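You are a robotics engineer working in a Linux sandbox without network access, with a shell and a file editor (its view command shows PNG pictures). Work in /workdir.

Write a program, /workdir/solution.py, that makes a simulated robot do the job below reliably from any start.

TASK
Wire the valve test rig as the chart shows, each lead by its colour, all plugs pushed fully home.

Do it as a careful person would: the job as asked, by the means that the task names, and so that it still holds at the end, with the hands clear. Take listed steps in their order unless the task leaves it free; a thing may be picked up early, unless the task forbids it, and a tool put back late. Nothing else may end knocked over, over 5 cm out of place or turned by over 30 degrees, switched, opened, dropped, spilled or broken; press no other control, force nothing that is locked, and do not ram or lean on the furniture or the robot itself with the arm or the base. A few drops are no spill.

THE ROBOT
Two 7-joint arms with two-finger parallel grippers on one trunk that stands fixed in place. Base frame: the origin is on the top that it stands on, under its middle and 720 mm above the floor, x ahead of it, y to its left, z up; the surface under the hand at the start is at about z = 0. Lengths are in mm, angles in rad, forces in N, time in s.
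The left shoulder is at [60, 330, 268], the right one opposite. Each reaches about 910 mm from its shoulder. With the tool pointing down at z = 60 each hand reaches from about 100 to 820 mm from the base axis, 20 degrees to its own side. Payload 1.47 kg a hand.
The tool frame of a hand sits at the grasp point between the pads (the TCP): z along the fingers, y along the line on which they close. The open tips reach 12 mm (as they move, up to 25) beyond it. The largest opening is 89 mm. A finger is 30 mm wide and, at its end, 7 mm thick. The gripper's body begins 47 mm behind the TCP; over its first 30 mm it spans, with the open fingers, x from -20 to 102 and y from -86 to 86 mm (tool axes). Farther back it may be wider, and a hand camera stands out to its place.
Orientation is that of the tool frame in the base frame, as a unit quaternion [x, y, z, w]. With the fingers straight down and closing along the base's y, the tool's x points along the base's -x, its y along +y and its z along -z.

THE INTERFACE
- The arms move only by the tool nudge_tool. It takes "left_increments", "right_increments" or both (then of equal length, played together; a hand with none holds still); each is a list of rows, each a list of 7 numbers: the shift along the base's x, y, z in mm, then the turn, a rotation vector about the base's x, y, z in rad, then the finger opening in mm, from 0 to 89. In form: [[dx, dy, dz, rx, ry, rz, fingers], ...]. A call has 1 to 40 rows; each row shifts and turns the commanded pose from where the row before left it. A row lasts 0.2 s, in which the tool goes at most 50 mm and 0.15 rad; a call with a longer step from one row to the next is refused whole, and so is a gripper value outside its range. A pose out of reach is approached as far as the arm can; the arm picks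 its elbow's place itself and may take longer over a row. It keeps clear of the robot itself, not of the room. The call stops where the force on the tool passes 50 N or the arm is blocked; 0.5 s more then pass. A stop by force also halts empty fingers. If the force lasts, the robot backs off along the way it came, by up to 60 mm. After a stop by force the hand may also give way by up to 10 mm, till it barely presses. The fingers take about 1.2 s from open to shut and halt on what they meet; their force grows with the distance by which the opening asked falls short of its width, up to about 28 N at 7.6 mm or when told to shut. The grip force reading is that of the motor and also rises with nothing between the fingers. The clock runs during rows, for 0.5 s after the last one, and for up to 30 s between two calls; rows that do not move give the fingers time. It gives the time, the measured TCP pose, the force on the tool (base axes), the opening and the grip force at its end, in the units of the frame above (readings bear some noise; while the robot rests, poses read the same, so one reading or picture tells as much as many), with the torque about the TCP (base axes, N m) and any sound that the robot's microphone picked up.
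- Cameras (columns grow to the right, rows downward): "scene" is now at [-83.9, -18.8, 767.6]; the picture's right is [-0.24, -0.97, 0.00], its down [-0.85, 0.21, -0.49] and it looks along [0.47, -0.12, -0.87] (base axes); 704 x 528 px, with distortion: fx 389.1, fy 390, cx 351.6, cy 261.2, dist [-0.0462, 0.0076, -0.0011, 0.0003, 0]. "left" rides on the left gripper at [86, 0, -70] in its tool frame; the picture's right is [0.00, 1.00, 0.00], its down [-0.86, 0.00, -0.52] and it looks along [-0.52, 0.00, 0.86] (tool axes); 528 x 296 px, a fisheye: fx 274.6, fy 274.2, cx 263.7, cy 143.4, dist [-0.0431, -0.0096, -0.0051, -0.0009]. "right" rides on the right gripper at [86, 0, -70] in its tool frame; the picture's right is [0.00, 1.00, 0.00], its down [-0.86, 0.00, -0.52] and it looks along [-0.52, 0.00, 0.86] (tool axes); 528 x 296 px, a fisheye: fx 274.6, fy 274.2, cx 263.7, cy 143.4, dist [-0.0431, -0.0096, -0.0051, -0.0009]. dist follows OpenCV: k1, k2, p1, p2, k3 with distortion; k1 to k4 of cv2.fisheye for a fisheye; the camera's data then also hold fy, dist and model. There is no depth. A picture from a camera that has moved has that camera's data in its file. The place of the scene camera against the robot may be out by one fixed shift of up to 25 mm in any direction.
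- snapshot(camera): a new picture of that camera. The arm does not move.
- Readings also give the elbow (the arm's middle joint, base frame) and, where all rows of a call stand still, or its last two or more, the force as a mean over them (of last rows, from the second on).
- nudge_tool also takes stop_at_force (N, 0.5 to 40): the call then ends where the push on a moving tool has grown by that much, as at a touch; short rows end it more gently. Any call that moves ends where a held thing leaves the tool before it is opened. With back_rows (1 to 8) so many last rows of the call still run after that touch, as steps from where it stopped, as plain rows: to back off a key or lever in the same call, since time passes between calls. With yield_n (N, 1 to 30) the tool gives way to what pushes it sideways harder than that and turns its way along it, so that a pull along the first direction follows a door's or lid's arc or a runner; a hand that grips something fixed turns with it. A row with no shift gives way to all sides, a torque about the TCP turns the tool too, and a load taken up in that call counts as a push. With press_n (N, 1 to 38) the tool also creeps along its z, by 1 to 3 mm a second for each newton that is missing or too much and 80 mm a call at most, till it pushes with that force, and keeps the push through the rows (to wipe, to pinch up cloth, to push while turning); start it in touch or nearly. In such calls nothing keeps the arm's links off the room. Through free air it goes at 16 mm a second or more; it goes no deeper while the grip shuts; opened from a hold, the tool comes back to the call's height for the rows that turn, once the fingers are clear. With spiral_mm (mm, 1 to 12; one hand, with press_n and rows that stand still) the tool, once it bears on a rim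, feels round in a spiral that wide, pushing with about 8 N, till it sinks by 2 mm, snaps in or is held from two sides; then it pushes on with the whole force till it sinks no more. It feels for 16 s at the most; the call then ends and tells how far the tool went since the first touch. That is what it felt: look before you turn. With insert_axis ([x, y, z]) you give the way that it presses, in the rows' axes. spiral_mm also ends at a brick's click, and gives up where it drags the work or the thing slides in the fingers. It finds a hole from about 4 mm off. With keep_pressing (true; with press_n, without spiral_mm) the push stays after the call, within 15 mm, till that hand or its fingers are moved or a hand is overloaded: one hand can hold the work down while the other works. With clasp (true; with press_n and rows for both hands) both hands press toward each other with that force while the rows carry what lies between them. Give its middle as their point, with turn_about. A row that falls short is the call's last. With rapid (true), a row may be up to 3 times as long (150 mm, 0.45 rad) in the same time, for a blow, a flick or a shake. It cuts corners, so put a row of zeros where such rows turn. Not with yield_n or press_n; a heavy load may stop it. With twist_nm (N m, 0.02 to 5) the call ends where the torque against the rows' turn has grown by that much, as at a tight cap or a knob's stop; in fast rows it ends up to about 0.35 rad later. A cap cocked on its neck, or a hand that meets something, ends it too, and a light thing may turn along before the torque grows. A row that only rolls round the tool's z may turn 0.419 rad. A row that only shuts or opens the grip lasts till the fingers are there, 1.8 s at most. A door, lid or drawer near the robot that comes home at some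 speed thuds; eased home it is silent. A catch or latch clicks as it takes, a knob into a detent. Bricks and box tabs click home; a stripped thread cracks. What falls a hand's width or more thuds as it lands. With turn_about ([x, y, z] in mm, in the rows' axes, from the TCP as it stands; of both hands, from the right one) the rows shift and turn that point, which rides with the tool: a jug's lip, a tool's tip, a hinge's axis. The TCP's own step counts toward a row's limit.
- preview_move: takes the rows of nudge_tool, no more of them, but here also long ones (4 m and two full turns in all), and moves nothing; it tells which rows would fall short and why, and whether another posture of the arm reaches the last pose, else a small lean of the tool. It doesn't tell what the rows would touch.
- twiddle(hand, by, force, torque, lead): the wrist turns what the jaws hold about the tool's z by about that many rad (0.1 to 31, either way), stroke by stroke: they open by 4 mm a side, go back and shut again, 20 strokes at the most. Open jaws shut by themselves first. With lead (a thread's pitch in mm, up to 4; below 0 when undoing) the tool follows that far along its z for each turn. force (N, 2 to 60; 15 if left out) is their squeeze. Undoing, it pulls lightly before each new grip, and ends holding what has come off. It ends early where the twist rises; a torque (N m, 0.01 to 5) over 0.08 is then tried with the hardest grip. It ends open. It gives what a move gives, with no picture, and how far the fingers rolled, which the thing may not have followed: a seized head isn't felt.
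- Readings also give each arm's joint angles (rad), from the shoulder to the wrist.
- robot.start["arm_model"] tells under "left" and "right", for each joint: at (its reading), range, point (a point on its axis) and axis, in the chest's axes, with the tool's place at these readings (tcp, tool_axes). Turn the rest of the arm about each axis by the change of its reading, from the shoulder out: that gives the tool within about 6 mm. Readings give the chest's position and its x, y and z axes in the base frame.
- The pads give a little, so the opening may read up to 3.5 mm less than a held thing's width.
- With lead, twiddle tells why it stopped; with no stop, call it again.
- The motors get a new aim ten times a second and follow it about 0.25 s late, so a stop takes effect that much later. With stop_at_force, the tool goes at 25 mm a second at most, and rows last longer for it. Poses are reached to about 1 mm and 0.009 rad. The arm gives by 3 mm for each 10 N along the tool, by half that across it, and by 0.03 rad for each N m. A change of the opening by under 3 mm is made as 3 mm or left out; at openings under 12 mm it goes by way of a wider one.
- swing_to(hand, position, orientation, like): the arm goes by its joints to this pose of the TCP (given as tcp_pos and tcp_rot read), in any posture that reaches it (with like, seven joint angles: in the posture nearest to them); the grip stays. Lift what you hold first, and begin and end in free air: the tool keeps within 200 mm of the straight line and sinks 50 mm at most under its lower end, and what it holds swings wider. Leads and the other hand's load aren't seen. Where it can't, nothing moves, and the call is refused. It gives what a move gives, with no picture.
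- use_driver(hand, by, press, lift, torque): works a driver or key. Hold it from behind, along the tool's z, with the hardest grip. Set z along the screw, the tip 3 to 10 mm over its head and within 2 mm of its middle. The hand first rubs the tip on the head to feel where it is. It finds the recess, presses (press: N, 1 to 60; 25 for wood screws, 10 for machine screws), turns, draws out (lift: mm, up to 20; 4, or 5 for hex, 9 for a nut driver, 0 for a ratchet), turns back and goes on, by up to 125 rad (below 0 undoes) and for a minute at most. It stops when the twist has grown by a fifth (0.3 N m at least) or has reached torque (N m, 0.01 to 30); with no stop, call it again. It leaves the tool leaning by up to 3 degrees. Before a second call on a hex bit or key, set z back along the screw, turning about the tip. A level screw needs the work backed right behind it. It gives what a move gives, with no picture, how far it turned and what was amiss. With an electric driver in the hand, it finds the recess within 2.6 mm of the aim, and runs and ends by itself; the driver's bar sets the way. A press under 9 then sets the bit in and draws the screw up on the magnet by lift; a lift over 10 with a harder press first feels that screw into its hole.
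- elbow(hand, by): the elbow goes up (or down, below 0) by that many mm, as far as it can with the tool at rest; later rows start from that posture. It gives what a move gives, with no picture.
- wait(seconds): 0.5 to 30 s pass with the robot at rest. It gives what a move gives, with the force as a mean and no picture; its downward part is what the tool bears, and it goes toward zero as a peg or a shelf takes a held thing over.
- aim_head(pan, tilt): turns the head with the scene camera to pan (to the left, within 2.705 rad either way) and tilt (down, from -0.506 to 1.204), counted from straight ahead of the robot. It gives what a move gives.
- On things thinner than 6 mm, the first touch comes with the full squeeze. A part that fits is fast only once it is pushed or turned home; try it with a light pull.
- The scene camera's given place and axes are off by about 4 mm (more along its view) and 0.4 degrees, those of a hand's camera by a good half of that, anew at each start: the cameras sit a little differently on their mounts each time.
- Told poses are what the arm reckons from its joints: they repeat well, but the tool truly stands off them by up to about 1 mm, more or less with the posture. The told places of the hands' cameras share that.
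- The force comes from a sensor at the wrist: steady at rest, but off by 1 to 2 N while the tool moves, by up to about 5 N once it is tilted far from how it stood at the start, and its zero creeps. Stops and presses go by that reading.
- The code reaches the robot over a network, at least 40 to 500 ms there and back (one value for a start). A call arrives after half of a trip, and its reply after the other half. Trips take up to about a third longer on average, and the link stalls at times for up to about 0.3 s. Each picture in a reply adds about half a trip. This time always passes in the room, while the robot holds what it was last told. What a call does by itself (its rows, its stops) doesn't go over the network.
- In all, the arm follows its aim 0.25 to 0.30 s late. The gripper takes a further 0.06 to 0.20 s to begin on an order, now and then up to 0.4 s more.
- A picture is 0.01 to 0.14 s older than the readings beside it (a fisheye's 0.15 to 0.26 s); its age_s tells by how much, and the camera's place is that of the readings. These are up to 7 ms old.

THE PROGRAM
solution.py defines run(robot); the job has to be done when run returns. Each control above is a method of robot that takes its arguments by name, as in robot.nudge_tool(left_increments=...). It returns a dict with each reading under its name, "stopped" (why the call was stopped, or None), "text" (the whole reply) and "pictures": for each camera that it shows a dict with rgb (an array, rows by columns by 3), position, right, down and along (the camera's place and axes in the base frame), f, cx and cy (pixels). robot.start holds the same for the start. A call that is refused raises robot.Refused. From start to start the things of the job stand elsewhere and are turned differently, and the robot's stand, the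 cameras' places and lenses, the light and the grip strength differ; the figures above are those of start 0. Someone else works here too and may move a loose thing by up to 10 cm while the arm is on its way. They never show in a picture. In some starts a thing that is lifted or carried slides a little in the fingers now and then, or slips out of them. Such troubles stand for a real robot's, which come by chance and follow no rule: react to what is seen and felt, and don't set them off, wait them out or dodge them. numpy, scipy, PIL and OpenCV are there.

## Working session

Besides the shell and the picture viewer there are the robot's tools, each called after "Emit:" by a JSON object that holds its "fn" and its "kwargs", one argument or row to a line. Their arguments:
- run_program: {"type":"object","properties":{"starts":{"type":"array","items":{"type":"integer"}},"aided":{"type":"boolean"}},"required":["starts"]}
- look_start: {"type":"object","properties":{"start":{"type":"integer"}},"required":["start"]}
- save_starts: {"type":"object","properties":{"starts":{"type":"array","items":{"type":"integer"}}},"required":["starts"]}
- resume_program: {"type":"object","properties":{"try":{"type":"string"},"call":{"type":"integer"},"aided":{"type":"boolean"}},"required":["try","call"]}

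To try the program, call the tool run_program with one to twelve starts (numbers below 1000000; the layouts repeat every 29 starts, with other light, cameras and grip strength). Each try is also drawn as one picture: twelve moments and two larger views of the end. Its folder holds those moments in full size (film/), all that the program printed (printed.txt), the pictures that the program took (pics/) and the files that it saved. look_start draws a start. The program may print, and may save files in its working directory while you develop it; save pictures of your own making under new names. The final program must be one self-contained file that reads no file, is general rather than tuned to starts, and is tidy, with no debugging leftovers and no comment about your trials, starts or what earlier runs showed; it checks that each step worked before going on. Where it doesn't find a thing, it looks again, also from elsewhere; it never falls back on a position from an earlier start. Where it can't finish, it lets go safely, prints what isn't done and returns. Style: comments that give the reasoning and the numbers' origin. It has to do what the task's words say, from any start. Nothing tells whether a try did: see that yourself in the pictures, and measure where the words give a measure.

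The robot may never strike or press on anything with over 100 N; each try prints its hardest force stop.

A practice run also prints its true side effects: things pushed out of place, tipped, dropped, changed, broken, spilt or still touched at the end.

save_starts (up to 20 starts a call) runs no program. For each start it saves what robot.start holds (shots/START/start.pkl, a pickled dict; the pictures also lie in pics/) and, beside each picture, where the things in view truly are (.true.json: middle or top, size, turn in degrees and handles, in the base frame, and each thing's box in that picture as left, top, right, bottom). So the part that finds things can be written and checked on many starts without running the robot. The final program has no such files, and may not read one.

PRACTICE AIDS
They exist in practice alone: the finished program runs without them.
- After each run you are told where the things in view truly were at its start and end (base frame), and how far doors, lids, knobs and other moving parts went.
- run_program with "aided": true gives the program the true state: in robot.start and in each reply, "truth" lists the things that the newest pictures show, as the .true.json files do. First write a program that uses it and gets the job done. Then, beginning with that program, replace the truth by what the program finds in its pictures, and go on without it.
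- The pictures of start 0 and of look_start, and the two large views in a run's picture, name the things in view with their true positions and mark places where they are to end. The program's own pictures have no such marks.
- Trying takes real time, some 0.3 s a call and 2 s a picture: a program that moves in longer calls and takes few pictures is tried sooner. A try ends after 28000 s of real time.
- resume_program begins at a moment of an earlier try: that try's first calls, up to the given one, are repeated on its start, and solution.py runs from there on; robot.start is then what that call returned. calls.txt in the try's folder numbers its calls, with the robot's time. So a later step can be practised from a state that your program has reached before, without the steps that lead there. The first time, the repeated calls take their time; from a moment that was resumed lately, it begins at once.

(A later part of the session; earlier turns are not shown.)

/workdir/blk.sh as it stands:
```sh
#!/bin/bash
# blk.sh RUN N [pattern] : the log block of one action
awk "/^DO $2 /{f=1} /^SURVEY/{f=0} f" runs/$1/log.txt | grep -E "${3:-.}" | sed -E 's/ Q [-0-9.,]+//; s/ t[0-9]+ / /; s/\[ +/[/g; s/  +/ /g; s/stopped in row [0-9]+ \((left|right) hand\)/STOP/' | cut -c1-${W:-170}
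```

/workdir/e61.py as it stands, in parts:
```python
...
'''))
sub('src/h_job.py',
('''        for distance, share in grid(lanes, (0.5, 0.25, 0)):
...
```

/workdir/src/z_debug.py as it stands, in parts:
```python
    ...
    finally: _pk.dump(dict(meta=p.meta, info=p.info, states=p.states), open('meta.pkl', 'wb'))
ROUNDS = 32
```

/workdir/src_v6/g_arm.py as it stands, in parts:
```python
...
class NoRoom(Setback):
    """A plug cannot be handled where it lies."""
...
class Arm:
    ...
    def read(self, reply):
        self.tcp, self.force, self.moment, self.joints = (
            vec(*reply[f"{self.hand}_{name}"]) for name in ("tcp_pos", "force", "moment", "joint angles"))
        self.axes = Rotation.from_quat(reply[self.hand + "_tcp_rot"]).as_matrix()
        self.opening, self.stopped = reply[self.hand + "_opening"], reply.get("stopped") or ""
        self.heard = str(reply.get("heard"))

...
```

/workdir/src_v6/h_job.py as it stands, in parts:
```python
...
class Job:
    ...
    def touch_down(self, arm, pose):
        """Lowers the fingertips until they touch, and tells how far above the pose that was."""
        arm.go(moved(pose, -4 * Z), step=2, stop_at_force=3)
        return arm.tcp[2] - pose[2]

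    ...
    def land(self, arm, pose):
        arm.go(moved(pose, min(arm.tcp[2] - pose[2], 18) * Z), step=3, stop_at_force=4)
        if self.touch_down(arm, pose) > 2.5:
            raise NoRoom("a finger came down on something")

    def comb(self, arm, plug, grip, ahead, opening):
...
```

View /workdir/v/a.png

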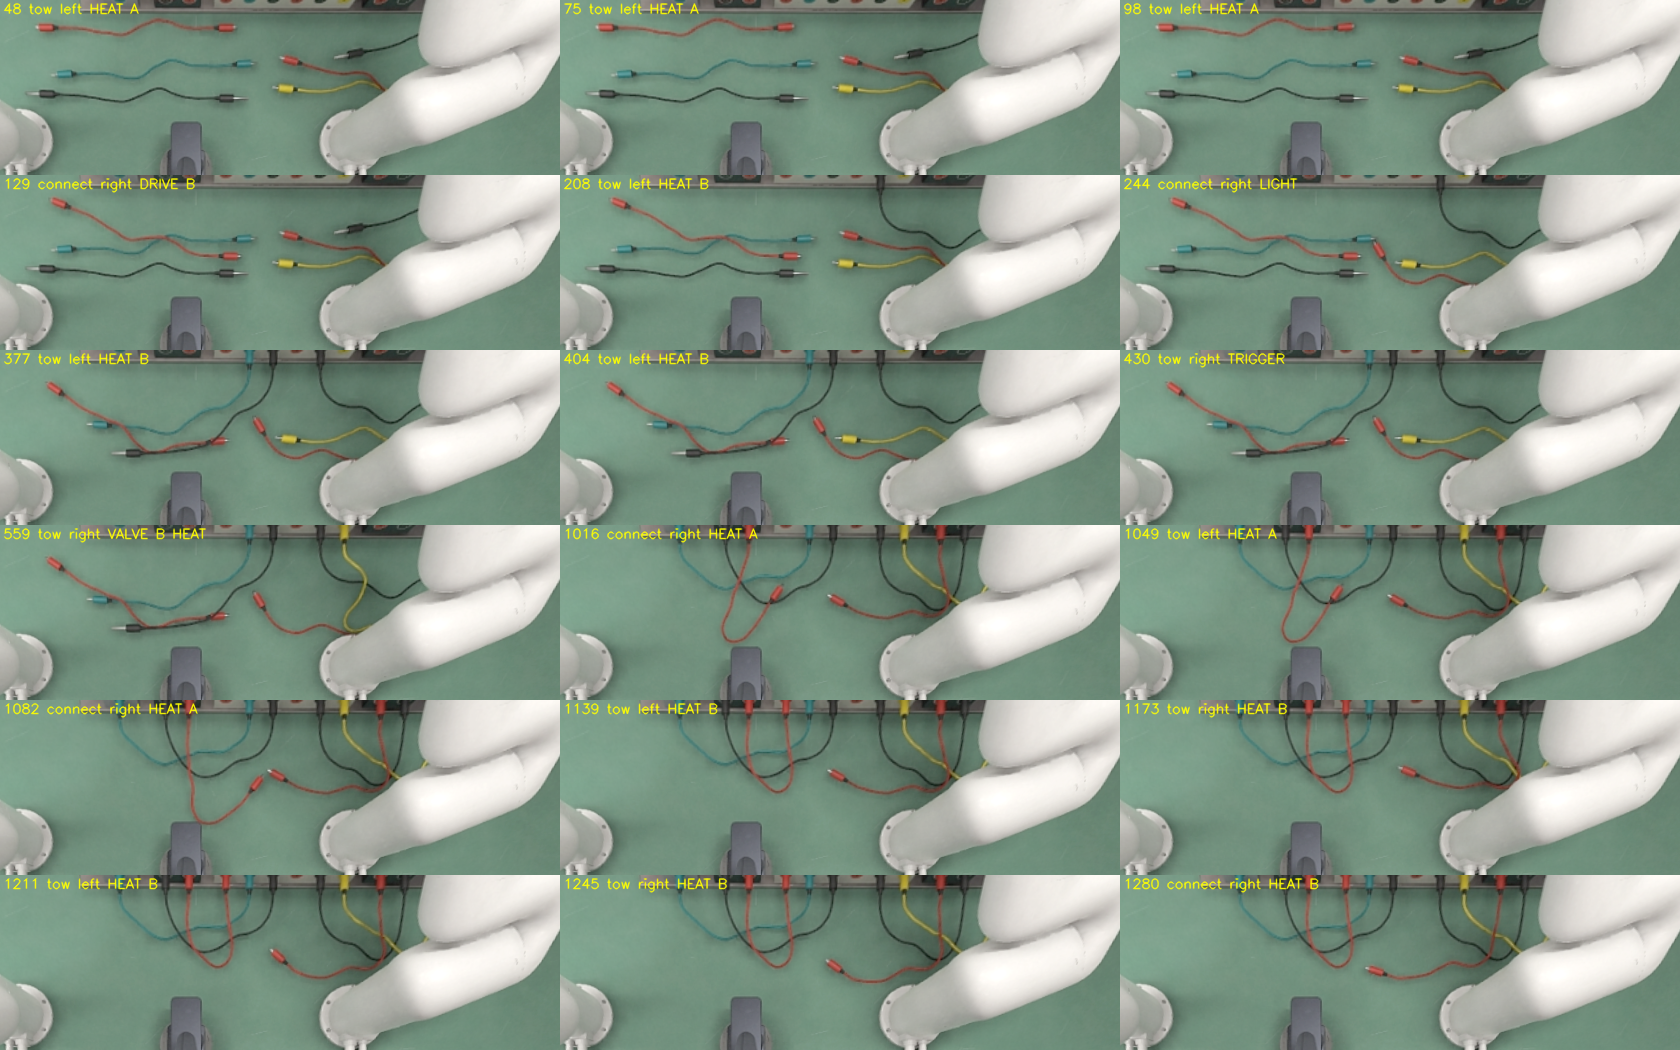

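```bash
cd /workdir && for n in 53 80 103 382 409 1021; do W=210 ./blk.sh 031_start155 $n "DO|land|touch|take|PRINT|come_near|comb" ; echo; done; W=210 ./blk.sh 031_start157 510 "DO|land|touch|take|PRINT|come_near|comb"; W=210 ./blk.sh 031_start159 411 "DO|land|touch|take|PRINT|come_near|comb"
```

```text
DO 53 tow left HEAT A socket [324.4 -76.5 40. ] aim [0. 0. 0.] [-41.1 116.5 29.1 -38.4 32.1 0. ] [-65.2 108.5 29.1 -37. 32.1 0. ] BODY
62 travel<come_near l swing -> [280.1 -73.2 53.6] [-38.6 0.2 -31.9] F [-0.9 0.2 -0.8] M [-8 -15 3] op 44.1 g 0.1 gap 68 q4 2.46 q7 -1.16 
63 come_near<tow l nudge [0. 0. 0.] -> [279.6 -72.6 54.1] [-38.6 0.2 -31.9] F [-1. 0.2 -0.7] M [-8 -16 3] op 44.1 g 0.1 gap 69 q4 2.46 q7 -1.16 
64 come_near<tow snap left
65 land<take l nudge stop [5. -1.9 -7. ] -> [284.6 -74.9 46.9] [-38.1 -0.2 -32.3] F [-0.8 0.1 -0.6] M [-6 -13 3] op 44.1 g 0.1 gap 61 q4 2.44 q7 -1.11 
66 touch_down<land l nudge stop [-0. 0.4 -21.8] -> [285.1 -74.2 28.3] [-38.6 -0.2 -32.2] F [-1.1 0. 0.4] M [-2 -16 6] op 44.1 g 0.1 gap 49 q4 2.42 q7 -1.04 STOP: the force on the tool changed by as much as was 
67 take<tow l nudge [0. 0. 0.] -> [285.1 -74.7 29.6] [-38.6 0.1 -32.3] F [-0.3 2. 3.6] M [-4 -15 -1] op 27.7 g 27.5 gap 50 q4 2.42 q7 -1.04 
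68 take<tow l nudge [0. 0. 0.] -> [284.8 -74.7 29.6] [-38.7 -0.1 -32.1] F [-0.8 0.3 -0.7] M [-8 -12 2] op 43.7 g 0.2 gap 50 q4 2.42 q7 -1.04 
PRINT HEAT A: the fingers did not take hold cleanly

DO 80 tow left HEAT A socket [324.4 -76.5 40. ] aim [0. 0. 0.] [-41. 156.7 29.1 49.7 32.1 0. ] [-143. 180. 29.1 89.8 32.1 0. ]
88 travel<come_near l swing -> [279.2 -32.2 53.6] [49.9 0.1 -32.2] F [-0.1 -0.1 -0.4] M [5 -3 1] op 24.6 g 0.0 gap 79 q4 2.13 q7 -0.50 
89 come_near<tow l nudge [0. 0. 0.] -> [279.3 -32.2 53.9] [49.9 0. -32.2] F [-0.1 -0.2 -0.4] M [6 -4 1] op 24.6 g 0.1 gap 79 q4 2.13 q7 -0.50 
90 come_near<tow snap left
91 land<take l nudge stop [6.8 0.1 -6.8] -> [286.4 -32.7 47.3] [49.7 -0. -32.1] F [-1.6 0.6 0. ] M [-2 -13 -5] op 24.6 g 0.0 gap 83 q4 2.12 q7 -0.50 
92 touch_down<land l nudge stop [-0.3 0.6 -22.2] -> [286.3 -32.7 45.7] [49.8 -0.1 -32.1] F [-0.8 -0.3 -0.9] M [9 -4 -2] op 24.6 g 0.0 gap 83 q4 2.12 q7 -0.49 STOP: the force on the tool changed by as much as wa
PRINT HEAT A: a finger came down on something

DO 103 tow left HEAT A socket [324.4 -76.5 40. ] aim [0. 0. 0.] [-41. 156.7 29.1 49.7 32.1 0. ] [-143. 148. 29.1 89.8 32.1 0. ]
110 travel<come_near l swing -> [280.1 -31.7 53. ] [49.9 0.1 -32.2] F [0.1 -0.3 -0.7] M [9 -3 4] op 24.6 g 0.0 gap 80 q4 2.13 q7 -0.50 
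111 come_near<tow l nudge [0. 0. 0.] -> [280.2 -32.1 53.7] [49.9 -0.1 -32.1] F [0.1 -0.2 -0.5] M [5 -3 3] op 24.6 g 0.1 gap 80 q4 2.13 q7 -0.50 
112 come_near<tow snap left
113 land<take l nudge stop [5.9 -0.1 -6.6] -> [286.3 -33. 47.7] [49.8 -0.2 -32. ] F [-0.3 -0.3 -0.3] M [5 -4 -1] op 24.6 g 0.1 gap 83 q4 2.12 q7 -0.49 
114 touch_down<land l nudge stop [-0.2 0.8 -22.6] -> [286.3 -31.7 29.7] [49.5 0.2 -32. ] F [-0.2 -0.3 -0.2] M [7 -6 2] op 24.6 g 0.0 gap 86 q4 2.12 q7 -0.47 STOP: the force on the tool changed by as much as was
115 take<tow l nudge [0. 0. 0.] -> [286.3 -31.6 29.6] [49.5 0.2 -32. ] F [-0.1 0. -0.7] M [7 -5 2] op 3.1 g 27.5 gap 86 q4 2.13 q7 -0.47 
122 touch_down<tow l nudge stop [-0.3 -0.2 -23.1] -> [181.2 -41. 30.9] [89.7 0.3 -32.1] F [0.5 -0.3 -0.1] M [6 5 4] op 2.7 g 27.6 gap 61 q4 2.00 q7 0.02 

DO 382 tow left HEAT B socket [324.5 -211.5 40. ] aim [0. 0. 0.] [-171.4 14.5 26.3 225.6 5.7 0. ] [-211.4 22.5 26.3 225.6 5.7 0. ]
392 travel<come_near l swing -> [149.6 -171.7 51. ] [-136.7 -0.1 -5.6] F [-0.1 -0.2 0.3] M [4 -2 -2] op 16.4 g 0.1 gap 43 q4 2.13 q7 2.19 
393 come_near<tow l nudge [0. 0. 0.] -> [149.7 -171.5 51.2] [-136.7 -0.1 -5.8] F [0. -0.2 0.2] M [3 -1 -2] op 16.4 g 0.1 gap 43 q4 2.13 q7 2.19 
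394 come_near<tow snap left
395 land<take l nudge stop [0.6 -0.5 -6.9] -> [151. -171.8 44.4] [-136.7 -0.1 -5.6] F [0.3 -0.1 0.6] M [1 2 1] op 16.8 g 0.1 gap 42 q4 2.13 q7 2.20 
396 touch_down<land l nudge stop [-0.7 -0.2 -22.1] -> [149.9 -171.9 31.1] [-136.7 -0.1 -5.6] F [-0.2 -0.1 1. ] M [6 -3 -1] op 16.4 g 0.1 gap 42 q4 2.13 q7 2.21 STOP: the force on the tool changed by as much as 
PRINT HEAT B: a finger came down on something

DO 409 tow left HEAT B socket [324.5 -211.5 40. ] aim [0. 0. 0.] [-171.4 14.5 26.3 225.6 5.7 0. ] [-211.4 22.5 26.3 225.6 5.7 0. ]
418 travel<come_near l swing -> [150.3 -172.1 51.4] [-137.7 -0.1 -5.9] F [0.1 0.4 0.6] M [-4 0 -3] op 16.8 g 0.1 gap 49 q4 2.13 q7 2.20 
419 come_near<tow l nudge [0. 0. 0.] -> [150.4 -171.9 51.7] [-137.7 -0.1 -6. ] F [-0.2 0.2 0.4] M [-3 -4 -1] op 16.4 g 0.0 gap 49 q4 2.13 q7 2.20 
420 come_near<tow snap left
421 land<take l nudge stop [-0.2 0.1 -7.4] -> [149.3 -172.1 43.5] [-136.8 0.2 -5.6] F [-0.1 -0.1 0.4] M [1 -3 -1] op 16.4 g 0.1 gap 47 q4 2.13 q7 2.24 
422 touch_down<land l nudge stop [0.9 0.3 -21.2] -> [150.5 -171.5 31.1] [-136.8 0.2 -5.6] F [-0.3 0. 1. ] M [7 -5 -1] op 16.4 g 0.1 gap 47 q4 2.14 q7 2.24 STOP: the force on the tool changed by as much as was a
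PRINT HEAT B: a finger came down on something

DO 1021 connect right HEAT A socket [324.4 -76.5 40. ] aim [0.3 1.2 -0.2] [-127.6 133.2 27.1 -35.7 10. 0. ]
1033 travel<come_near r swing -> [194.2 -56.5 52.4] [-34.2 -0.2 -10. ] F [0.3 -0.5 -0.7] M [6 1 0] op 23.8 g 0.1 gap 95 q4 2.79 q7 -1.10 
1034 come_near<connect r nudge [0. 0. 0.] -> [194.4 -56.7 52.5] [-34.2 -0.2 -10. ] F [0.3 -0.5 -0.8] M [5 1 -1] op 23.8 g 0.1 gap 95 q4 2.79 q7 -1.10 
1035 come_near<connect snap right
1036 comb<connect r nudge stop [24.5 -13.5 -0.4] -> [218.7 -70.3 52. ] [-35.9 0.2 -9.7] F [-0.4 -0.6 -1. ] M [6 -8 1] op 23.8 g 0.1 gap 119 q4 2.81 q7 -1.16 
1037 land<comb r nudge stop [0.2 0.1 -6.9] -> [218.6 -70.6 44.7] [-35.8 -0.2 -10.1] F [-0.2 -0.6 -1.1] M [6 -6 1] op 23.8 g 0.1 gap 119 q4 2.80 q7 -1.13 
1038 touch_down<land r nudge stop [0.3 0.4 -21.6] -> [218.9 -70.1 29.9] [-35.9 0.1 -10.5] F [0.2 -0.4 0.3] M [2 -2 -1] op 23.8 g 0.0 gap 122 q4 2.80 q7 -1.07 STOP: the force on the tool changed by as much as wa
PRINT HEAT A: a finger came down on something

DO 510 tow right VALVE B HEAT socket [422.6 -320.5 40. ] aim [0.9 0.5 0.1] [-250.6 -250.6 29.1 -140.8 32.1 0. ] [-226.1 -259.6 29.1 -160.4 32.1 0. ] BODY
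518 travel<come_near r swing -> [170.5 -391.9 53.8] [-140.6 -0.1 -32.1] F [0. 0. 0.6] M [4 -7 -1] op 30.8 g 0.1 gap 110 q4 3.06 q7 -0.08 
519 come_near<tow r nudge [0. 0. 0.] -> [170.5 -391.9 53.8] [-140.6 -0.1 -32. ] F [-0.1 0.2 0.5] M [1 -7 1] op 30.8 g 0.1 gap 109 q4 3.06 q7 -0.08 
520 come_near<tow snap right
521 land<take r nudge stop [0.2 0.8 -6.7] -> [170.6 -391.9 51.7] [-140.6 -0.1 -32. ] F [-0.1 0.1 0.4] M [1 -7 0] op 30.8 g 0.1 gap 110 q4 3.06 q7 -0.07 
522 touch_down<land r nudge stop [0.1 0.8 -26.6] -> [170.6 -391.9 51.7] [-140.6 -0.1 -32. ] F [0. 0.2 0.3] M [-1 -4 1] op 30.8 g 0.1 gap 110 q4 3.06 q7 -0.07 
PRINT VALVE B HEAT: a finger came down on something
DO 411 connect left VALVE A HEAT socket [423. 44.5 40. ] aim [-0.8 -0.2 -0.3] [-77.7 289.3 27.8 58.6 14. 0. ]
418 travel<come_near l swing -> [343.4 153.4 52.1] [60. 0.1 -14.1] F [0.6 0.2 -0.1] M [-5 9 2] op 23.5 g 0.1 gap 111 q4 2.69 q7 -1.09 
419 come_near<connect l nudge [0. 0. 0.] -> [343.5 153.4 52.6] [60. 0. -13.9] F [0.7 0.6 0.3] M [-11 10 0] op 23.5 g 0.1 gap 111 q4 2.69 q7 -1.10 
420 come_near<connect snap left
421 comb<connect l nudge stop [11.1 11.1 0.2] -> [355.1 164.1 52.8] [61.2 0. -13.9] F [0.6 0.4 0.3] M [-6 9 1] op 23.5 g 0.0 gap 102 q4 2.68 q7 -1.11 
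422 land<comb l nudge stop [-0.5 0.4 -7. ] -> [354.6 164.8 46.2] [61.7 0.1 -13.9] F [0.6 0.6 0.3] M [-8 9 0] op 23.5 g 0.1 gap 98 q4 2.68 q7 -1.07 
423 touch_down<land l nudge stop [0. -0.3 -22.4] -> [354.3 164.2 31.9] [61.7 -0.3 -14.1] F [0.9 0.7 2. ] M [-8 14 0] op 23.5 g 0.1 gap 90 q4 2.68 q7 -0.99 STOP: the force on the tool changed by as much as was a
PRINT VALVE A HEAT: a finger came down on something
```

```bash
cd /workdir && python3 - <<'E'
p='src/h_job.py'; s=open(p).read()
old='''        if self.touch_down(arm, pose) > 2.5:
            raise NoRoom("a finger came down on something")
'''
new='''        # The force reading wanders while the arm moves, so a first early stop may be a false one.
        if all(self.touch_down(arm, pose) > 2.5 for _ in range(2)):
            raise NoRoom("a finger came down on something")
'''
assert s.count(old)==1; open(p,'w').write(s.replace(old,new))
E
sed -i 's/^ROUNDS = 32/ROUNDS = 38/' src/z_debug.py && ./mk.sh
```

```text
1760 solution.py
```

Emit:
{"fn": "run_program", "kwargs": {
  "starts": [168,149,158,160,162,163,165,166,169,170,171,172]
}}

```text
start 168: the program ran to its end; ended at 1173 s after 853 calls; force stops 0; side effects: none; picture: runs/032_start168/film.png
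truly, at the start (base frame, mm): black lead middle [246.0, -466.0, 3.0]; black plug middle [253.0, -278.0, 8.0], turned 7.0 degrees; black plug middle [237.0, -655.0, 8.0], turned 40.0 degrees; black lead middle [162.0, 7.0, 3.0]; black plug middle [133.0, -179.0, 8.0], turned 156.0 degrees; black plug middle [188.0, 193.0, 8.0], turned 163.0 degrees; red lead middle [303.0, 65.0, 3.0]; red plug middle [297.0, -113.0, 7.0], turned 173.0 degrees; red plug middle [306.0, 244.0, 7.0], turned 163.0 degrees; red lead middle [209.0, -374.0, 3.0]; red plug middle [212.0, -195.0, 7.0], turned 58.0 degrees; red plug middle [205.0, -552.0, 7.0], turned 39.0 degrees; teal lead middle [235.0, 74.0, 3.0]; teal plug middle [241.0, -106.0, 7.0], turned 20.0 degrees; teal plug middle [228.0, 254.0, 7.0], turned 177.0 degrees; yellow lead middle [331.0, -442.0, 3.0]
truly, at the end (base frame, mm): black lead middle [270.0, -344.0, 22.0]; black plug middle [369.0, -256.0, 40.0], turned -88.0 degrees; black plug middle [369.0, -415.0, 40.0], turned -91.0 degrees; black lead middle [276.0, -58.0, 34.0]; black plug middle [369.0, -165.0, 40.0], turned 97.0 degrees; black plug middle [369.0, 39.0, 40.0], turned -88.0 degrees; red lead middle [264.0, -26.0, 22.0]; red plug middle [359.0, -76.0, 40.0], turned 99.0 degrees; red plug middle [359.0, -5.0, 40.0], turned -88.0 degrees; red lead middle [269.0, -298.0, 26.0]; red plug middle [359.0, -211.0, 40.0], turned -85.0 degrees; red plug middle [359.0, -370.0, 40.0], turned -93.0 degrees; teal lead middle [289.0, 4.0, 27.0]; teal plug middle [361.0, -120.0, 40.0], turned 110.0 degrees; teal plug middle [361.0, 127.0, 40.0], turned -85.0 degrees; yellow lead middle [277.0, -407.0, 22.0]
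All twelve plugs are home.

start 149: the program ran to its end; ended at 1115 s after 843 calls; force stops 0; side effects: none; picture: runs/032_start149/film.png
truly, at the start (base frame, mm): black lead middle [305.0, -277.0, 3.0]; black plug middle [309.0, -88.0, 8.0], turned 7.0 degrees; black plug middle [299.0, -465.0, 8.0], turned 43.0 degrees; black lead middle [160.0, 193.0, 3.0]; black plug middle [108.0, 12.0, 8.0], turned 148.0 degrees; black plug middle [210.0, 375.0, 8.0], turned 156.0 degrees; red lead middle [355.0, 278.0, 3.0]; red plug middle [338.0, 101.0, 7.0], turned 169.0 degrees; red plug middle [369.0, 456.0, 7.0], turned 160.0 degrees; red lead middle [223.0, -210.0, 3.0]; red plug middle [267.0, -37.0, 7.0], turned 43.0 degrees; red plug middle [178.0, -382.0, 7.0], turned 26.0 degrees; teal lead middle [246.0, 218.0, 3.0]; teal plug middle [222.0, 39.0, 7.0], turned 11.0 degrees; teal plug middle [268.0, 396.0, 7.0], turned 167.0 degrees; yellow lead middle [313.0, -134.0, 3.0]
truly, at the end (base frame, mm): black lead middle [325.0, -152.0, 20.0]; black plug middle [419.0, -55.0, 40.0], turned 51.0 degrees; black plug middle [419.0, -215.0, 40.0], turned 91.0 degrees; black lead middle [325.0, 142.0, 35.0]; black plug middle [419.0, 35.0, 40.0], turned -92.0 degrees; black plug middle [419.0, 240.0, 40.0], turned -89.0 degrees; red lead middle [314.0, 175.0, 22.0]; red plug middle [409.0, 125.0, 40.0], turned -94.0 degrees; red plug middle [408.0, 195.0, 39.0], turned -84.0 degrees; red lead middle [319.0, -98.0, 25.0]; red plug middle [409.0, -10.0, 40.0], turned -16.0 degrees; red plug middle [409.0, -170.0, 40.0], turned -90.0 degrees; teal lead middle [339.0, 204.0, 26.0]; teal plug middle [411.0, 80.0, 40.0], turned -96.0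 degrees; teal plug middle [411.0, 327.0, 40.0], turned -88.0 degrees; yellow lead middle [344.0, -200.0, 29.0]
LIGHT POWER: the lead is not where it was seen
All twelve plugs are home.

start 158: the program ran to its end; ended at 1163 s after 895 calls; force stops 0; side effects: none; picture: runs/032_start158/film.png
truly, at the start (base frame, mm): black lead middle [301.0, -430.0, 3.0]; black plug middle [310.0, -242.0, 8.0], turned 1.0 degrees; black plug middle [291.0, -618.0, 8.0], turned 38.0 degrees; black lead middle [160.0, 38.0, 3.0]; black plug middle [194.0, -147.0, 8.0], turned 175.0 degrees; black plug middle [123.0, 223.0, 8.0], turned -178.0 degrees; red lead middle [383.0, 144.0, 4.0]; red plug middle [369.0, -33.0, 7.0], turned -18.0 degrees; red plug middle [396.0, 322.0, 7.0], turned 175.0 degrees; red lead middle [273.0, -350.0, 3.0]; red plug middle [272.0, -171.0, 7.0], turned 62.0 degrees; red plug middle [272.0, -528.0, 7.0], turned 40.0 degrees; teal lead middle [362.0, 58.0, 3.0]; teal plug middle [388.0, -120.0, 7.0], turned 35.0 degrees; teal plug middle [335.0, 237.0, 7.0], turned -177.0 degrees; yellow lead middle [331.0, -292.0, 3.0]
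truly, at the end (base frame, mm): black lead middle [324.0, -304.0, 26.0]; black plug middle [419.0, -205.0, 40.0], turned 88.0 degrees; black plug middle [419.0, -365.0, 40.0], turned -91.0 degrees; black lead middle [332.0, -3.0, 30.0]; black plug middle [419.0, -115.0, 40.0], turned -115.0 degrees; black plug middle [419.0, 90.0, 40.0], turned -46.0 degrees; red lead middle [314.0, 11.0, 25.0]; red plug middle [409.0, -25.0, 40.0], turned -90.0 degrees; red plug middle [409.0, 45.0, 40.0], turned -69.0 degrees; red lead middle [318.0, -248.0, 30.0]; red plug middle [409.0, -160.0, 40.0], turned 76.0 degrees; red plug middle [409.0, -320.0, 40.0], turned -95.0 degrees; teal lead middle [338.0, 52.0, 26.0]; teal plug middle [411.0, -70.0, 40.0], turned -91.0 degrees; teal plug middle [411.0, 177.0, 40.0], turned -89.0 degrees; yellow lead middle [338.0, -337.0, 24.0]
HEAT A: the lead is not where it was seen
HEAT A: the lead is not where it was seen
HEAT A: no room for the fingers
All twelve plugs are home.

start 160: the program ran to its end; ended at 1351 s after 1024 calls; force stops 0; side effects: none; picture: runs/032_start160/film.png
truly, at the start (base frame, mm): black lead middle [284.0, -408.0, 3.0]; black plug middle [281.0, -219.0, 8.0], turned 10.0 degrees; black plug middle [284.0, -596.0, 8.0], turned 43.0 degrees; black lead middle [191.0, 28.0, 3.0]; black plug middle [157.0, -157.0, 8.0], turned 155.0 degrees; black plug middle [223.0, 214.0, 8.0], turned 161.0 degrees; red lead middle [338.0, 143.0, 3.0]; red plug middle [334.0, -35.0, 7.0], turned 174.0 degrees; red plug middle [339.0, 322.0, 7.0], turned 164.0 degrees; red lead middle [188.0, -359.0, 3.0]; red plug middle [240.0, -188.0, 7.0], turned 38.0 degrees; teal lead middle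 [299.0, 78.0, 3.0]; teal plug middle [328.0, -100.0, 7.0], turned 28.0 degrees; teal plug middle [269.0, 256.0, 7.0], turned -176.0 degrees; yellow lead middle [369.0, -361.0, 3.0]; yellow plug middle [361.0, -180.0, 7.0], turned 12.0 degrees
truly, at the end (base frame, mm): black lead middle [320.0, -294.0, 23.0]; black plug middle [419.0, -205.0, 40.0], turned 84.0 degrees; black plug middle [419.0, -365.0, 40.0], turned -92.0 degrees; black lead middle [326.0, -8.0, 35.0]; black plug middle [419.0, -115.0, 40.0], turned 178.0 degrees; black plug middle [419.0, 90.0, 40.0], turned -88.0 degrees; red lead middle [314.0, 24.0, 22.0]; red plug middle [409.0, -26.0, 40.0], turned 144.0 degrees; red plug middle [409.0, 45.0, 40.0], turned -89.0 degrees; red lead middle [339.0, -214.0, 34.0]; red plug middle [409.0, -160.0, 40.0], turned 84.0 degrees; red plug middle [409.0, -320.0, 40.0], turned -90.0 degrees; teal lead middle [339.0, 54.0, 27.0]; teal plug middle [411.0, -70.0, 40.0], turned -111.0 degrees; teal plug middle [411.0, 177.0, 40.0], turned -87.0 degrees; yellow lead middle [327.0, -356.0, 25.0]
HEAT A: no room for the fingers
All twelve plugs are home.

start 162: the program ran to its end; ended at 1020 s after 845 calls; force stops 0; side effects: none; picture: runs/032_start162/film.png
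truly, at the start (base frame, mm): black lead middle [302.0, -266.0, 3.0]; black plug middle [297.0, -78.0, 8.0], turned 11.0 degrees; black plug middle [306.0, -454.0, 8.0], turned 44.0 degrees; black lead middle [247.0, 233.0, 3.0]; black plug middle [231.0, 45.0, 8.0], turned 160.0 degrees; black plug middle [259.0, 421.0, 8.0], turned 167.0 degrees; red lead middle [358.0, 170.0, 3.0]; red plug middle [343.0, -7.0, 7.0], turned 170.0 degrees; red plug middle [370.0, 348.0, 7.0], turned 160.0 degrees; red lead middle [171.0, -268.0, 3.0]; red plug middle [189.0, -90.0, 7.0], turned 49.0 degrees; red plug middle [152.0, -445.0, 7.0], turned 35.0 degrees; teal lead middle [297.0, 193.0, 3.0]; teal plug middle [268.0, 14.0, 7.0], turned 9.0 degrees; teal plug middle [324.0, 371.0, 7.0], turned 166.0 degrees; yellow lead middle [400.0, -339.0, 3.0]
truly, at the end (base frame, mm): black lead middle [320.0, -194.0, 22.0]; black plug middle [419.0, -105.0, 40.0], turned 85.0 degrees; black plug middle [419.0, -265.0, 40.0], turned -93.0 degrees; black lead middle [327.0, 92.0, 24.0]; black plug middle [419.0, -15.0, 40.0], turned 145.0 degrees; black plug middle [419.0, 190.0, 40.0], turned -88.0 degrees; red lead middle [314.0, 124.0, 25.0]; red plug middle [409.0, 74.0, 40.0], turned -127.0 degrees; red plug middle [409.0, 145.0, 40.0], turned -90.0 degrees; red lead middle [319.0, -148.0, 25.0]; red plug middle [409.0, -60.0, 40.0], turned 84.0 degrees; red plug middle [409.0, -220.0, 40.0], turned -93.0 degrees; teal lead middle [339.0, 154.0, 26.0]; teal plug middle [411.0, 30.0, 40.0], turned -93.0 degrees; teal plug middle [411.0, 277.0, 40.0], turned -85.0 degrees; yellow lead middle [327.0, -259.0, 22.0]
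All twelve plugs are home.

start 163: the program ran to its end; ended at 1163 s after 935 calls; force stops 0; side effects: none; picture: runs/032_start163/film.png
truly, at the start (base frame, mm): black lead middle [319.0, -373.0, 3.0]; black plug middle [310.0, -184.0, 8.0], turned 12.0 degrees; black plug middle [325.0, -561.0, 8.0], turned 45.0 degrees; black lead middle [146.0, 61.0, 3.0]; black plug middle [164.0, -126.0, 8.0], turned 170.0 degrees; black plug middle [125.0, 249.0, 8.0], turned 177.0 degrees; red lead middle [399.0, 154.0, 5.0]; red plug middle [361.0, -22.0, 7.0], turned 161.0 degrees; red plug middle [458.0, 321.0, 7.0], turned -10.0 degrees; red lead middle [217.0, -396.0, 3.0]; red plug middle [169.0, -224.0, 7.0], turned 71.0 degrees; red plug middle [263.0, -568.0, 7.0], turned 56.0 degrees; teal lead middle [355.0, 89.0, 3.0]; teal plug middle [350.0, -92.0, 7.0], turned 163.0 degrees; teal plug middle [385.0, 267.0, 7.0], turned 170.0 degrees; yellow lead middle [368.0, -358.0, 3.0]
truly, at the end (base frame, mm): black lead middle [318.0, -288.0, 25.0]; black plug middle [419.0, -205.0, 40.0], turned -65.0 degrees; black plug middle [419.0, -365.0, 40.0], turned -91.0 degrees; black lead middle [327.0, -10.0, 24.0]; black plug middle [419.0, -115.0, 40.0], turned -94.0 degrees; black plug middle [419.0, 90.0, 40.0], turned -88.0 degrees; red lead middle [334.0, 39.0, 25.0]; red plug middle [409.0, -25.0, 40.0], turned 88.0 degrees; red plug middle [409.0, 45.0, 40.0], turned 92.0 degrees; red lead middle [322.0, -255.0, 24.0]; red plug middle [409.0, -160.0, 40.0], turned -90.0 degrees; red plug middle [409.0, -320.0, 40.0], turned -152.0 degrees; teal lead middle [342.0, 49.0, 20.0]; teal plug middle [411.0, -70.0, 40.0], turned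 103.0 degrees; teal plug middle [411.0, 177.0, 40.0], turned -88.0 degrees; yellow lead middle [327.0, -357.0, 22.0]
HEAT B: no way on for the left arm
HEAT B: no way on for the left arm
VALVE A HEAT: a finger came down on something
All twelve plugs are home.

start 165: the program ran to its end; ended at 940 s after 789 calls; force stops 0; side effects: none; picture: runs/032_start165/film.png
truly, at the start (base frame, mm): black lead middle [235.0, -318.0, 5.0]; black plug middle [297.0, -146.0, 8.0], turned -12.0 degrees; black plug middle [174.0, -489.0, 8.0], turned 170.0 degrees; black lead middle [207.0, 84.0, 3.0]; black plug middle [182.0, -102.0, 8.0], turned 156.0 degrees; black plug middle [230.0, 272.0, 8.0], turned 164.0 degrees; red lead middle [398.0, 178.0, 3.0]; red plug middle [385.0, 0.0, 7.0], turned 170.0 degrees; red plug middle [409.0, 356.0, 7.0], turned 161.0 degrees; red lead middle [260.0, -304.0, 4.0]; red plug middle [236.0, -131.0, 7.0], turned 12.0 degrees; red plug middle [269.0, -480.0, 7.0], turned -180.0 degrees; teal lead middle [301.0, 150.0, 3.0]; teal plug middle [291.0, -31.0, 7.0], turned 15.0 degrees; teal plug middle [310.0, 330.0, 7.0], turned 172.0 degrees; yellow lead middle [364.0, -312.0, 3.0]
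truly, at the end (base frame, mm): black lead middle [319.0, -244.0, 24.0]; black plug middle [419.0, -155.0, 40.0], turned -88.0 degrees; black plug middle [419.0, -315.0, 40.0], turned -91.0 degrees; black lead middle [325.0, 42.0, 35.0]; black plug middle [419.0, -65.0, 40.0], turned 108.0 degrees; black plug middle [419.0, 140.0, 40.0], turned -89.0 degrees; red lead middle [314.0, 75.0, 22.0]; red plug middle [409.0, 24.0, 40.0], turned -100.0 degrees; red plug middle [409.0, 95.0, 40.0], turned -89.0 degrees; red lead middle [318.0, -183.0, 32.0]; red plug middle [409.0, -110.0, 40.0], turned -93.0 degrees; red plug middle [409.0, -270.0, 40.0], turned -34.0 degrees; teal lead middle [339.0, 104.0, 27.0]; teal plug middle [411.0, -20.0, 40.0], turned 97.0 degrees; teal plug middle [411.0, 227.0, 40.0], turned -91.0 degrees; yellow lead middle [327.0, -307.0, 24.0]
All twelve plugs are home.

start 166: the program ran to its end; ended at 1782 s after 1223 calls; force stops 0; side effects: none; picture: runs/032_start166/film.png
truly, at the start (base frame, mm): black lead middle [275.0, -302.0, 3.0]; black plug middle [279.0, -113.0, 8.0], turned 8.0 degrees; black plug middle [269.0, -490.0, 8.0], turned 84.0 degrees; black lead middle [171.0, 122.0, 3.0]; black plug middle [112.0, -57.0, 8.0], turned 147.0 degrees; black plug middle [228.0, 302.0, 8.0], turned 154.0 degrees; red lead middle [383.0, 143.0, 3.0]; red plug middle [388.0, -35.0, 7.0], turned 178.0 degrees; red plug middle [375.0, 321.0, 7.0], turned 5.0 degrees; red lead middle [195.0, -212.0, 3.0]; red plug middle [204.0, -34.0, 7.0], turned 51.0 degrees; red plug middle [184.0, -390.0, 7.0], turned 35.0 degrees; teal lead middle [358.0, 217.0, 7.0]; teal plug middle [313.0, 41.0, 7.0], turned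 168.0 degrees; teal plug middle [387.0, 395.0, 7.0], turned -10.0 degrees; yellow lead middle [260.0, -208.0, 4.0]
truly, at the end (base frame, mm): black lead middle [320.0, -195.0, 21.0]; black plug middle [419.0, -106.0, 40.0], turned -84.0 degrees; black plug middle [419.0, -266.0, 40.0], turned -91.0 degrees; black lead middle [326.0, 91.0, 29.0]; black plug middle [419.0, -15.0, 40.0], turned 94.0 degrees; black plug middle [419.0, 189.0, 40.0], turned -89.0 degrees; red lead middle [313.0, 103.0, 25.0]; red plug middle [409.0, 74.0, 40.0], turned -88.0 degrees; red plug middle [409.0, 144.0, 40.0], turned 94.0 degrees; red lead middle [319.0, -148.0, 26.0]; red plug middle [409.0, -61.0, 40.0], turned 74.0 degrees; red plug middle [409.0, -221.0, 40.0], turned -94.0 degrees; teal lead middle [338.0, 151.0, 32.0]; teal plug middle [411.0, 30.0, 40.0], turned 90.0 degrees; teal plug middle [411.0, 277.0, 40.0], turned 87.0 degrees; yellow lead middle [326.0, -254.0, 26.0]
LIGHT: a finger came down on something
VALVE A HEAT: the lead snagged
VALVE A HEAT: the lead is not where it was seen
VALVE B DRIVE: the lead is not where it was seen
VALVE A HEAT: no room for the fingers
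All twelve plugs are home.

start 169: the program ran to its end; ended at 1525 s after 965 calls; force stops 0; side effects: none; picture: runs/032_start169/film.png
truly, at the start (base frame, mm): black lead middle [240.0, -334.0, 3.0]; black plug middle [290.0, -152.0, 8.0], turned 151.0 degrees; black plug middle [193.0, -516.0, 8.0], turned 27.0 degrees; black lead middle [201.0, 147.0, 3.0]; black plug middle [242.0, -36.0, 8.0], turned 177.0 degrees; black plug middle [158.0, 331.0, 8.0], turned -176.0 degrees; red lead middle [365.0, 196.0, 4.0]; red plug middle [374.0, 22.0, 7.0], turned -3.0 degrees; red plug middle [370.0, 369.0, 7.0], turned 169.0 degrees; red lead middle [232.0, -375.0, 4.0]; red plug middle [216.0, -199.0, 7.0], turned 5.0 degrees; red plug middle [244.0, -553.0, 7.0], turned -176.0 degrees; teal lead middle [354.0, 214.0, 4.0]; teal plug middle [323.0, 36.0, 7.0], turned 2.0 degrees; teal plug middle [412.0, 385.0, 7.0], turned 160.0 degrees; yellow lead middle [380.0, -243.0, 3.0]
truly, at the end (base frame, mm): black lead middle [324.0, -228.0, 20.0]; black plug middle [419.0, -155.0, 40.0], turned 85.0 degrees; black plug middle [419.0, -315.0, 40.0], turned -92.0 degrees; black lead middle [326.0, 41.0, 28.0]; black plug middle [419.0, -65.0, 40.0], turned -138.0 degrees; black plug middle [419.0, 140.0, 40.0], turned -88.0 degrees; red lead middle [316.0, 80.0, 22.0]; red plug middle [408.0, 24.0, 40.0], turned -95.0 degrees; red plug middle [409.0, 95.0, 40.0], turned -90.0 degrees; red lead middle [323.0, -201.0, 20.0]; red plug middle [409.0, -110.0, 40.0], turned -85.0 degrees; red plug middle [409.0, -270.0, 40.0], turned 94.0 degrees; teal lead middle [340.0, 105.0, 26.0]; teal plug middle [411.0, -20.0, 40.0], turned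 110.0 degrees; teal plug middle [411.0, 227.0, 40.0], turned -88.0 degrees; yellow lead middle [341.0, -290.0, 22.0]
VALVE A HEAT: a finger came down on something
VALVE B HEAT: a finger came down on something
All twelve plugs are home.

start 170: the program ran to its end; ended at 1693 s after 1027 calls; force stops 0; side effects: none; picture: runs/032_start170/film.png
truly, at the start (base frame, mm): black lead middle [303.0, -360.0, 4.0]; black plug middle [318.0, -172.0, 8.0], turned -2.0 degrees; black plug middle [295.0, -548.0, 8.0], turned 172.0 degrees; black lead middle [238.0, 154.0, 4.0]; black plug middle [227.0, -34.0, 8.0], turned -17.0 degrees; black plug middle [252.0, 342.0, 8.0], turned 176.0 degrees; red lead middle [363.0, 135.0, 3.0]; red plug middle [356.0, -43.0, 7.0], turned 172.0 degrees; red plug middle [367.0, 313.0, 7.0], turned 163.0 degrees; red lead middle [370.0, -441.0, 3.0]; red plug middle [321.0, -270.0, 7.0], turned 66.0 degrees; red plug middle [416.0, -613.0, 7.0], turned 57.0 degrees; teal lead middle [223.0, 50.0, 3.0]; teal plug middle [266.0, -126.0, 7.0], turned 29.0 degrees; teal plug middle [179.0, 225.0, 7.0], turned 179.0 degrees; yellow lead middle [302.0, -375.0, 3.0]
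truly, at the end (base frame, mm): black lead middle [368.0, -316.0, 42.0]; black plug middle [419.0, -205.0, 40.0], turned 92.0 degrees; black plug middle [419.0, -365.0, 40.0], turned -90.0 degrees; black lead middle [326.0, -9.0, 28.0]; black plug middle [419.0, -115.0, 40.0], turned 91.0 degrees; black plug middle [419.0, 90.0, 40.0], turned 88.0 degrees; red lead middle [314.0, 24.0, 22.0]; red plug middle [409.0, -26.0, 40.0], turned -109.0 degrees; red plug middle [409.0, 45.0, 40.0], turned -89.0 degrees; red lead middle [330.0, -264.0, 28.0]; red plug middle [409.0, -161.0, 40.0], turned 85.0 degrees; red plug middle [409.0, -320.0, 40.0], turned -92.0 degrees; teal lead middle [339.0, 54.0, 26.0]; teal plug middle [411.0, -70.0, 40.0], turned 177.0 degrees; teal plug middle [411.0, 177.0, 40.0], turned -89.0 degrees; yellow lead middle [332.0, -345.0, 21.0]
HEAT B: the lead is not where it was seen
TRIGGER: a finger came down on something
VALVE B DRIVE: no way on for the right arm
All twelve plugs are home.

start 171: the program ran to its end; ended at 1398 s after 956 calls; force stops 0; side effects: none; picture: runs/032_start171/film.png
truly, at the start (base frame, mm): black lead middle [174.0, -210.0, 3.0]; black plug middle [182.0, -22.0, 8.0], turned 8.0 degrees; black plug middle [165.0, -399.0, 8.0], turned 35.0 degrees; black lead middle [160.0, 84.0, 3.0]; black plug middle [137.0, -103.0, 8.0], turned -2.0 degrees; black plug middle [181.0, 272.0, 8.0], turned 168.0 degrees; red lead middle [365.0, 168.0, 3.0]; red plug middle [342.0, -9.0, 7.0], turned 167.0 degrees; red plug middle [386.0, 345.0, 7.0], turned 158.0 degrees; red lead middle [156.0, -146.0, 9.0]; red plug middle [99.0, 22.0, 7.0], turned -165.0 degrees; red plug middle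 [198.0, -320.0, 7.0], turned 17.0 degrees; teal lead middle [273.0, 227.0, 3.0]; teal plug middle [293.0, 47.0, 7.0], turned 25.0 degrees; teal plug middle [251.0, 406.0, 7.0], turned -179.0 degrees; yellow lead middle [317.0, -244.0, 3.0]
truly, at the end (base frame, mm): black lead middle [320.0, -194.0, 22.0]; black plug middle [419.0, -105.0, 40.0], turned 83.0 degrees; black plug middle [419.0, -265.0, 40.0], turned 98.0 degrees; black lead middle [341.0, 61.0, 36.0]; black plug middle [419.0, -16.0, 40.0], turned -93.0 degrees; black plug middle [419.0, 189.0, 40.0], turned -89.0 degrees; red lead middle [314.0, 120.0, 24.0]; red plug middle [408.0, 74.0, 40.0], turned -125.0 degrees; red plug middle [409.0, 145.0, 40.0], turned -90.0 degrees; red lead middle [348.0, -106.0, 33.0]; red plug middle [408.0, -61.0, 41.0], turned 98.0 degrees; red plug middle [409.0, -220.0, 40.0], turned 87.0 degrees; teal lead middle [339.0, 154.0, 26.0]; teal plug middle [411.0, 30.0, 40.0], turned 95.0 degrees; teal plug middle [411.0, 277.0, 40.0], turned -88.0 degrees; yellow lead middle [327.0, -256.0, 23.0]
VALVE B HEAT: a finger came down on something
CAMERA TRIGGER: a finger came down on something
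All twelve plugs are home.

start 172: the program ran to its end; ended at 1370 s after 985 calls; force stops 0; side effects: none; picture: runs/032_start172/film.png
truly, at the start (base frame, mm): black lead middle [307.0, -334.0, 3.0]; black plug middle [311.0, -146.0, 8.0], turned 8.0 degrees; black plug middle [301.0, -522.0, 8.0], turned 41.0 degrees; black lead middle [223.0, 153.0, 3.0]; black plug middle [197.0, -34.0, 8.0], turned 156.0 degrees; black plug middle [247.0, 340.0, 8.0], turned 164.0 degrees; red lead middle [350.0, 188.0, 5.0]; red plug middle [342.0, 13.0, 7.0], turned 175.0 degrees; red plug middle [369.0, 361.0, 7.0], turned -17.0 degrees; red lead middle [134.0, -155.0, 3.0]; red plug middle [107.0, 21.0, 7.0], turned 64.0 degrees; red plug middle [160.0, -332.0, 7.0], turned 49.0 degrees; teal lead middle [374.0, 262.0, 3.0]; teal plug middle [334.0, 87.0, 7.0], turned -4.0 degrees; teal plug middle [411.0, 439.0, 7.0], turned 165.0 degrees; yellow lead middle [275.0, -227.0, 3.0]
truly, at the end (base frame, mm): black lead middle [320.0, -194.0, 22.0]; black plug middle [419.0, -105.0, 40.0], turned -67.0 degrees; black plug middle [419.0, -265.0, 40.0], turned -92.0 degrees; black lead middle [327.0, 91.0, 26.0]; black plug middle [419.0, -15.0, 40.0], turned 93.0 degrees; black plug middle [419.0, 190.0, 40.0], turned -88.0 degrees; red lead middle [317.0, 139.0, 33.0]; red plug middle [409.0, 74.0, 40.0], turned -91.0 degrees; red plug middle [409.0, 145.0, 40.0], turned -90.0 degrees; red lead middle [320.0, -148.0, 23.0]; red plug middle [409.0, -60.0, 40.0], turned 84.0 degrees; red plug middle [409.0, -220.0, 40.0], turned -94.0 degrees; teal lead middle [339.0, 155.0, 27.0]; teal plug middle [411.0, 30.0, 40.0], turned -111.0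 degrees; teal plug middle [411.0, 277.0, 40.0], turned -89.0 degrees; yellow lead middle [329.0, -254.0, 24.0]
VALVE A HEAT: a finger came down on something
VALVE B DRIVE: no way on for the right arm
VALVE B DRIVE: a finger came down on something
All twelve plugs are home.
```

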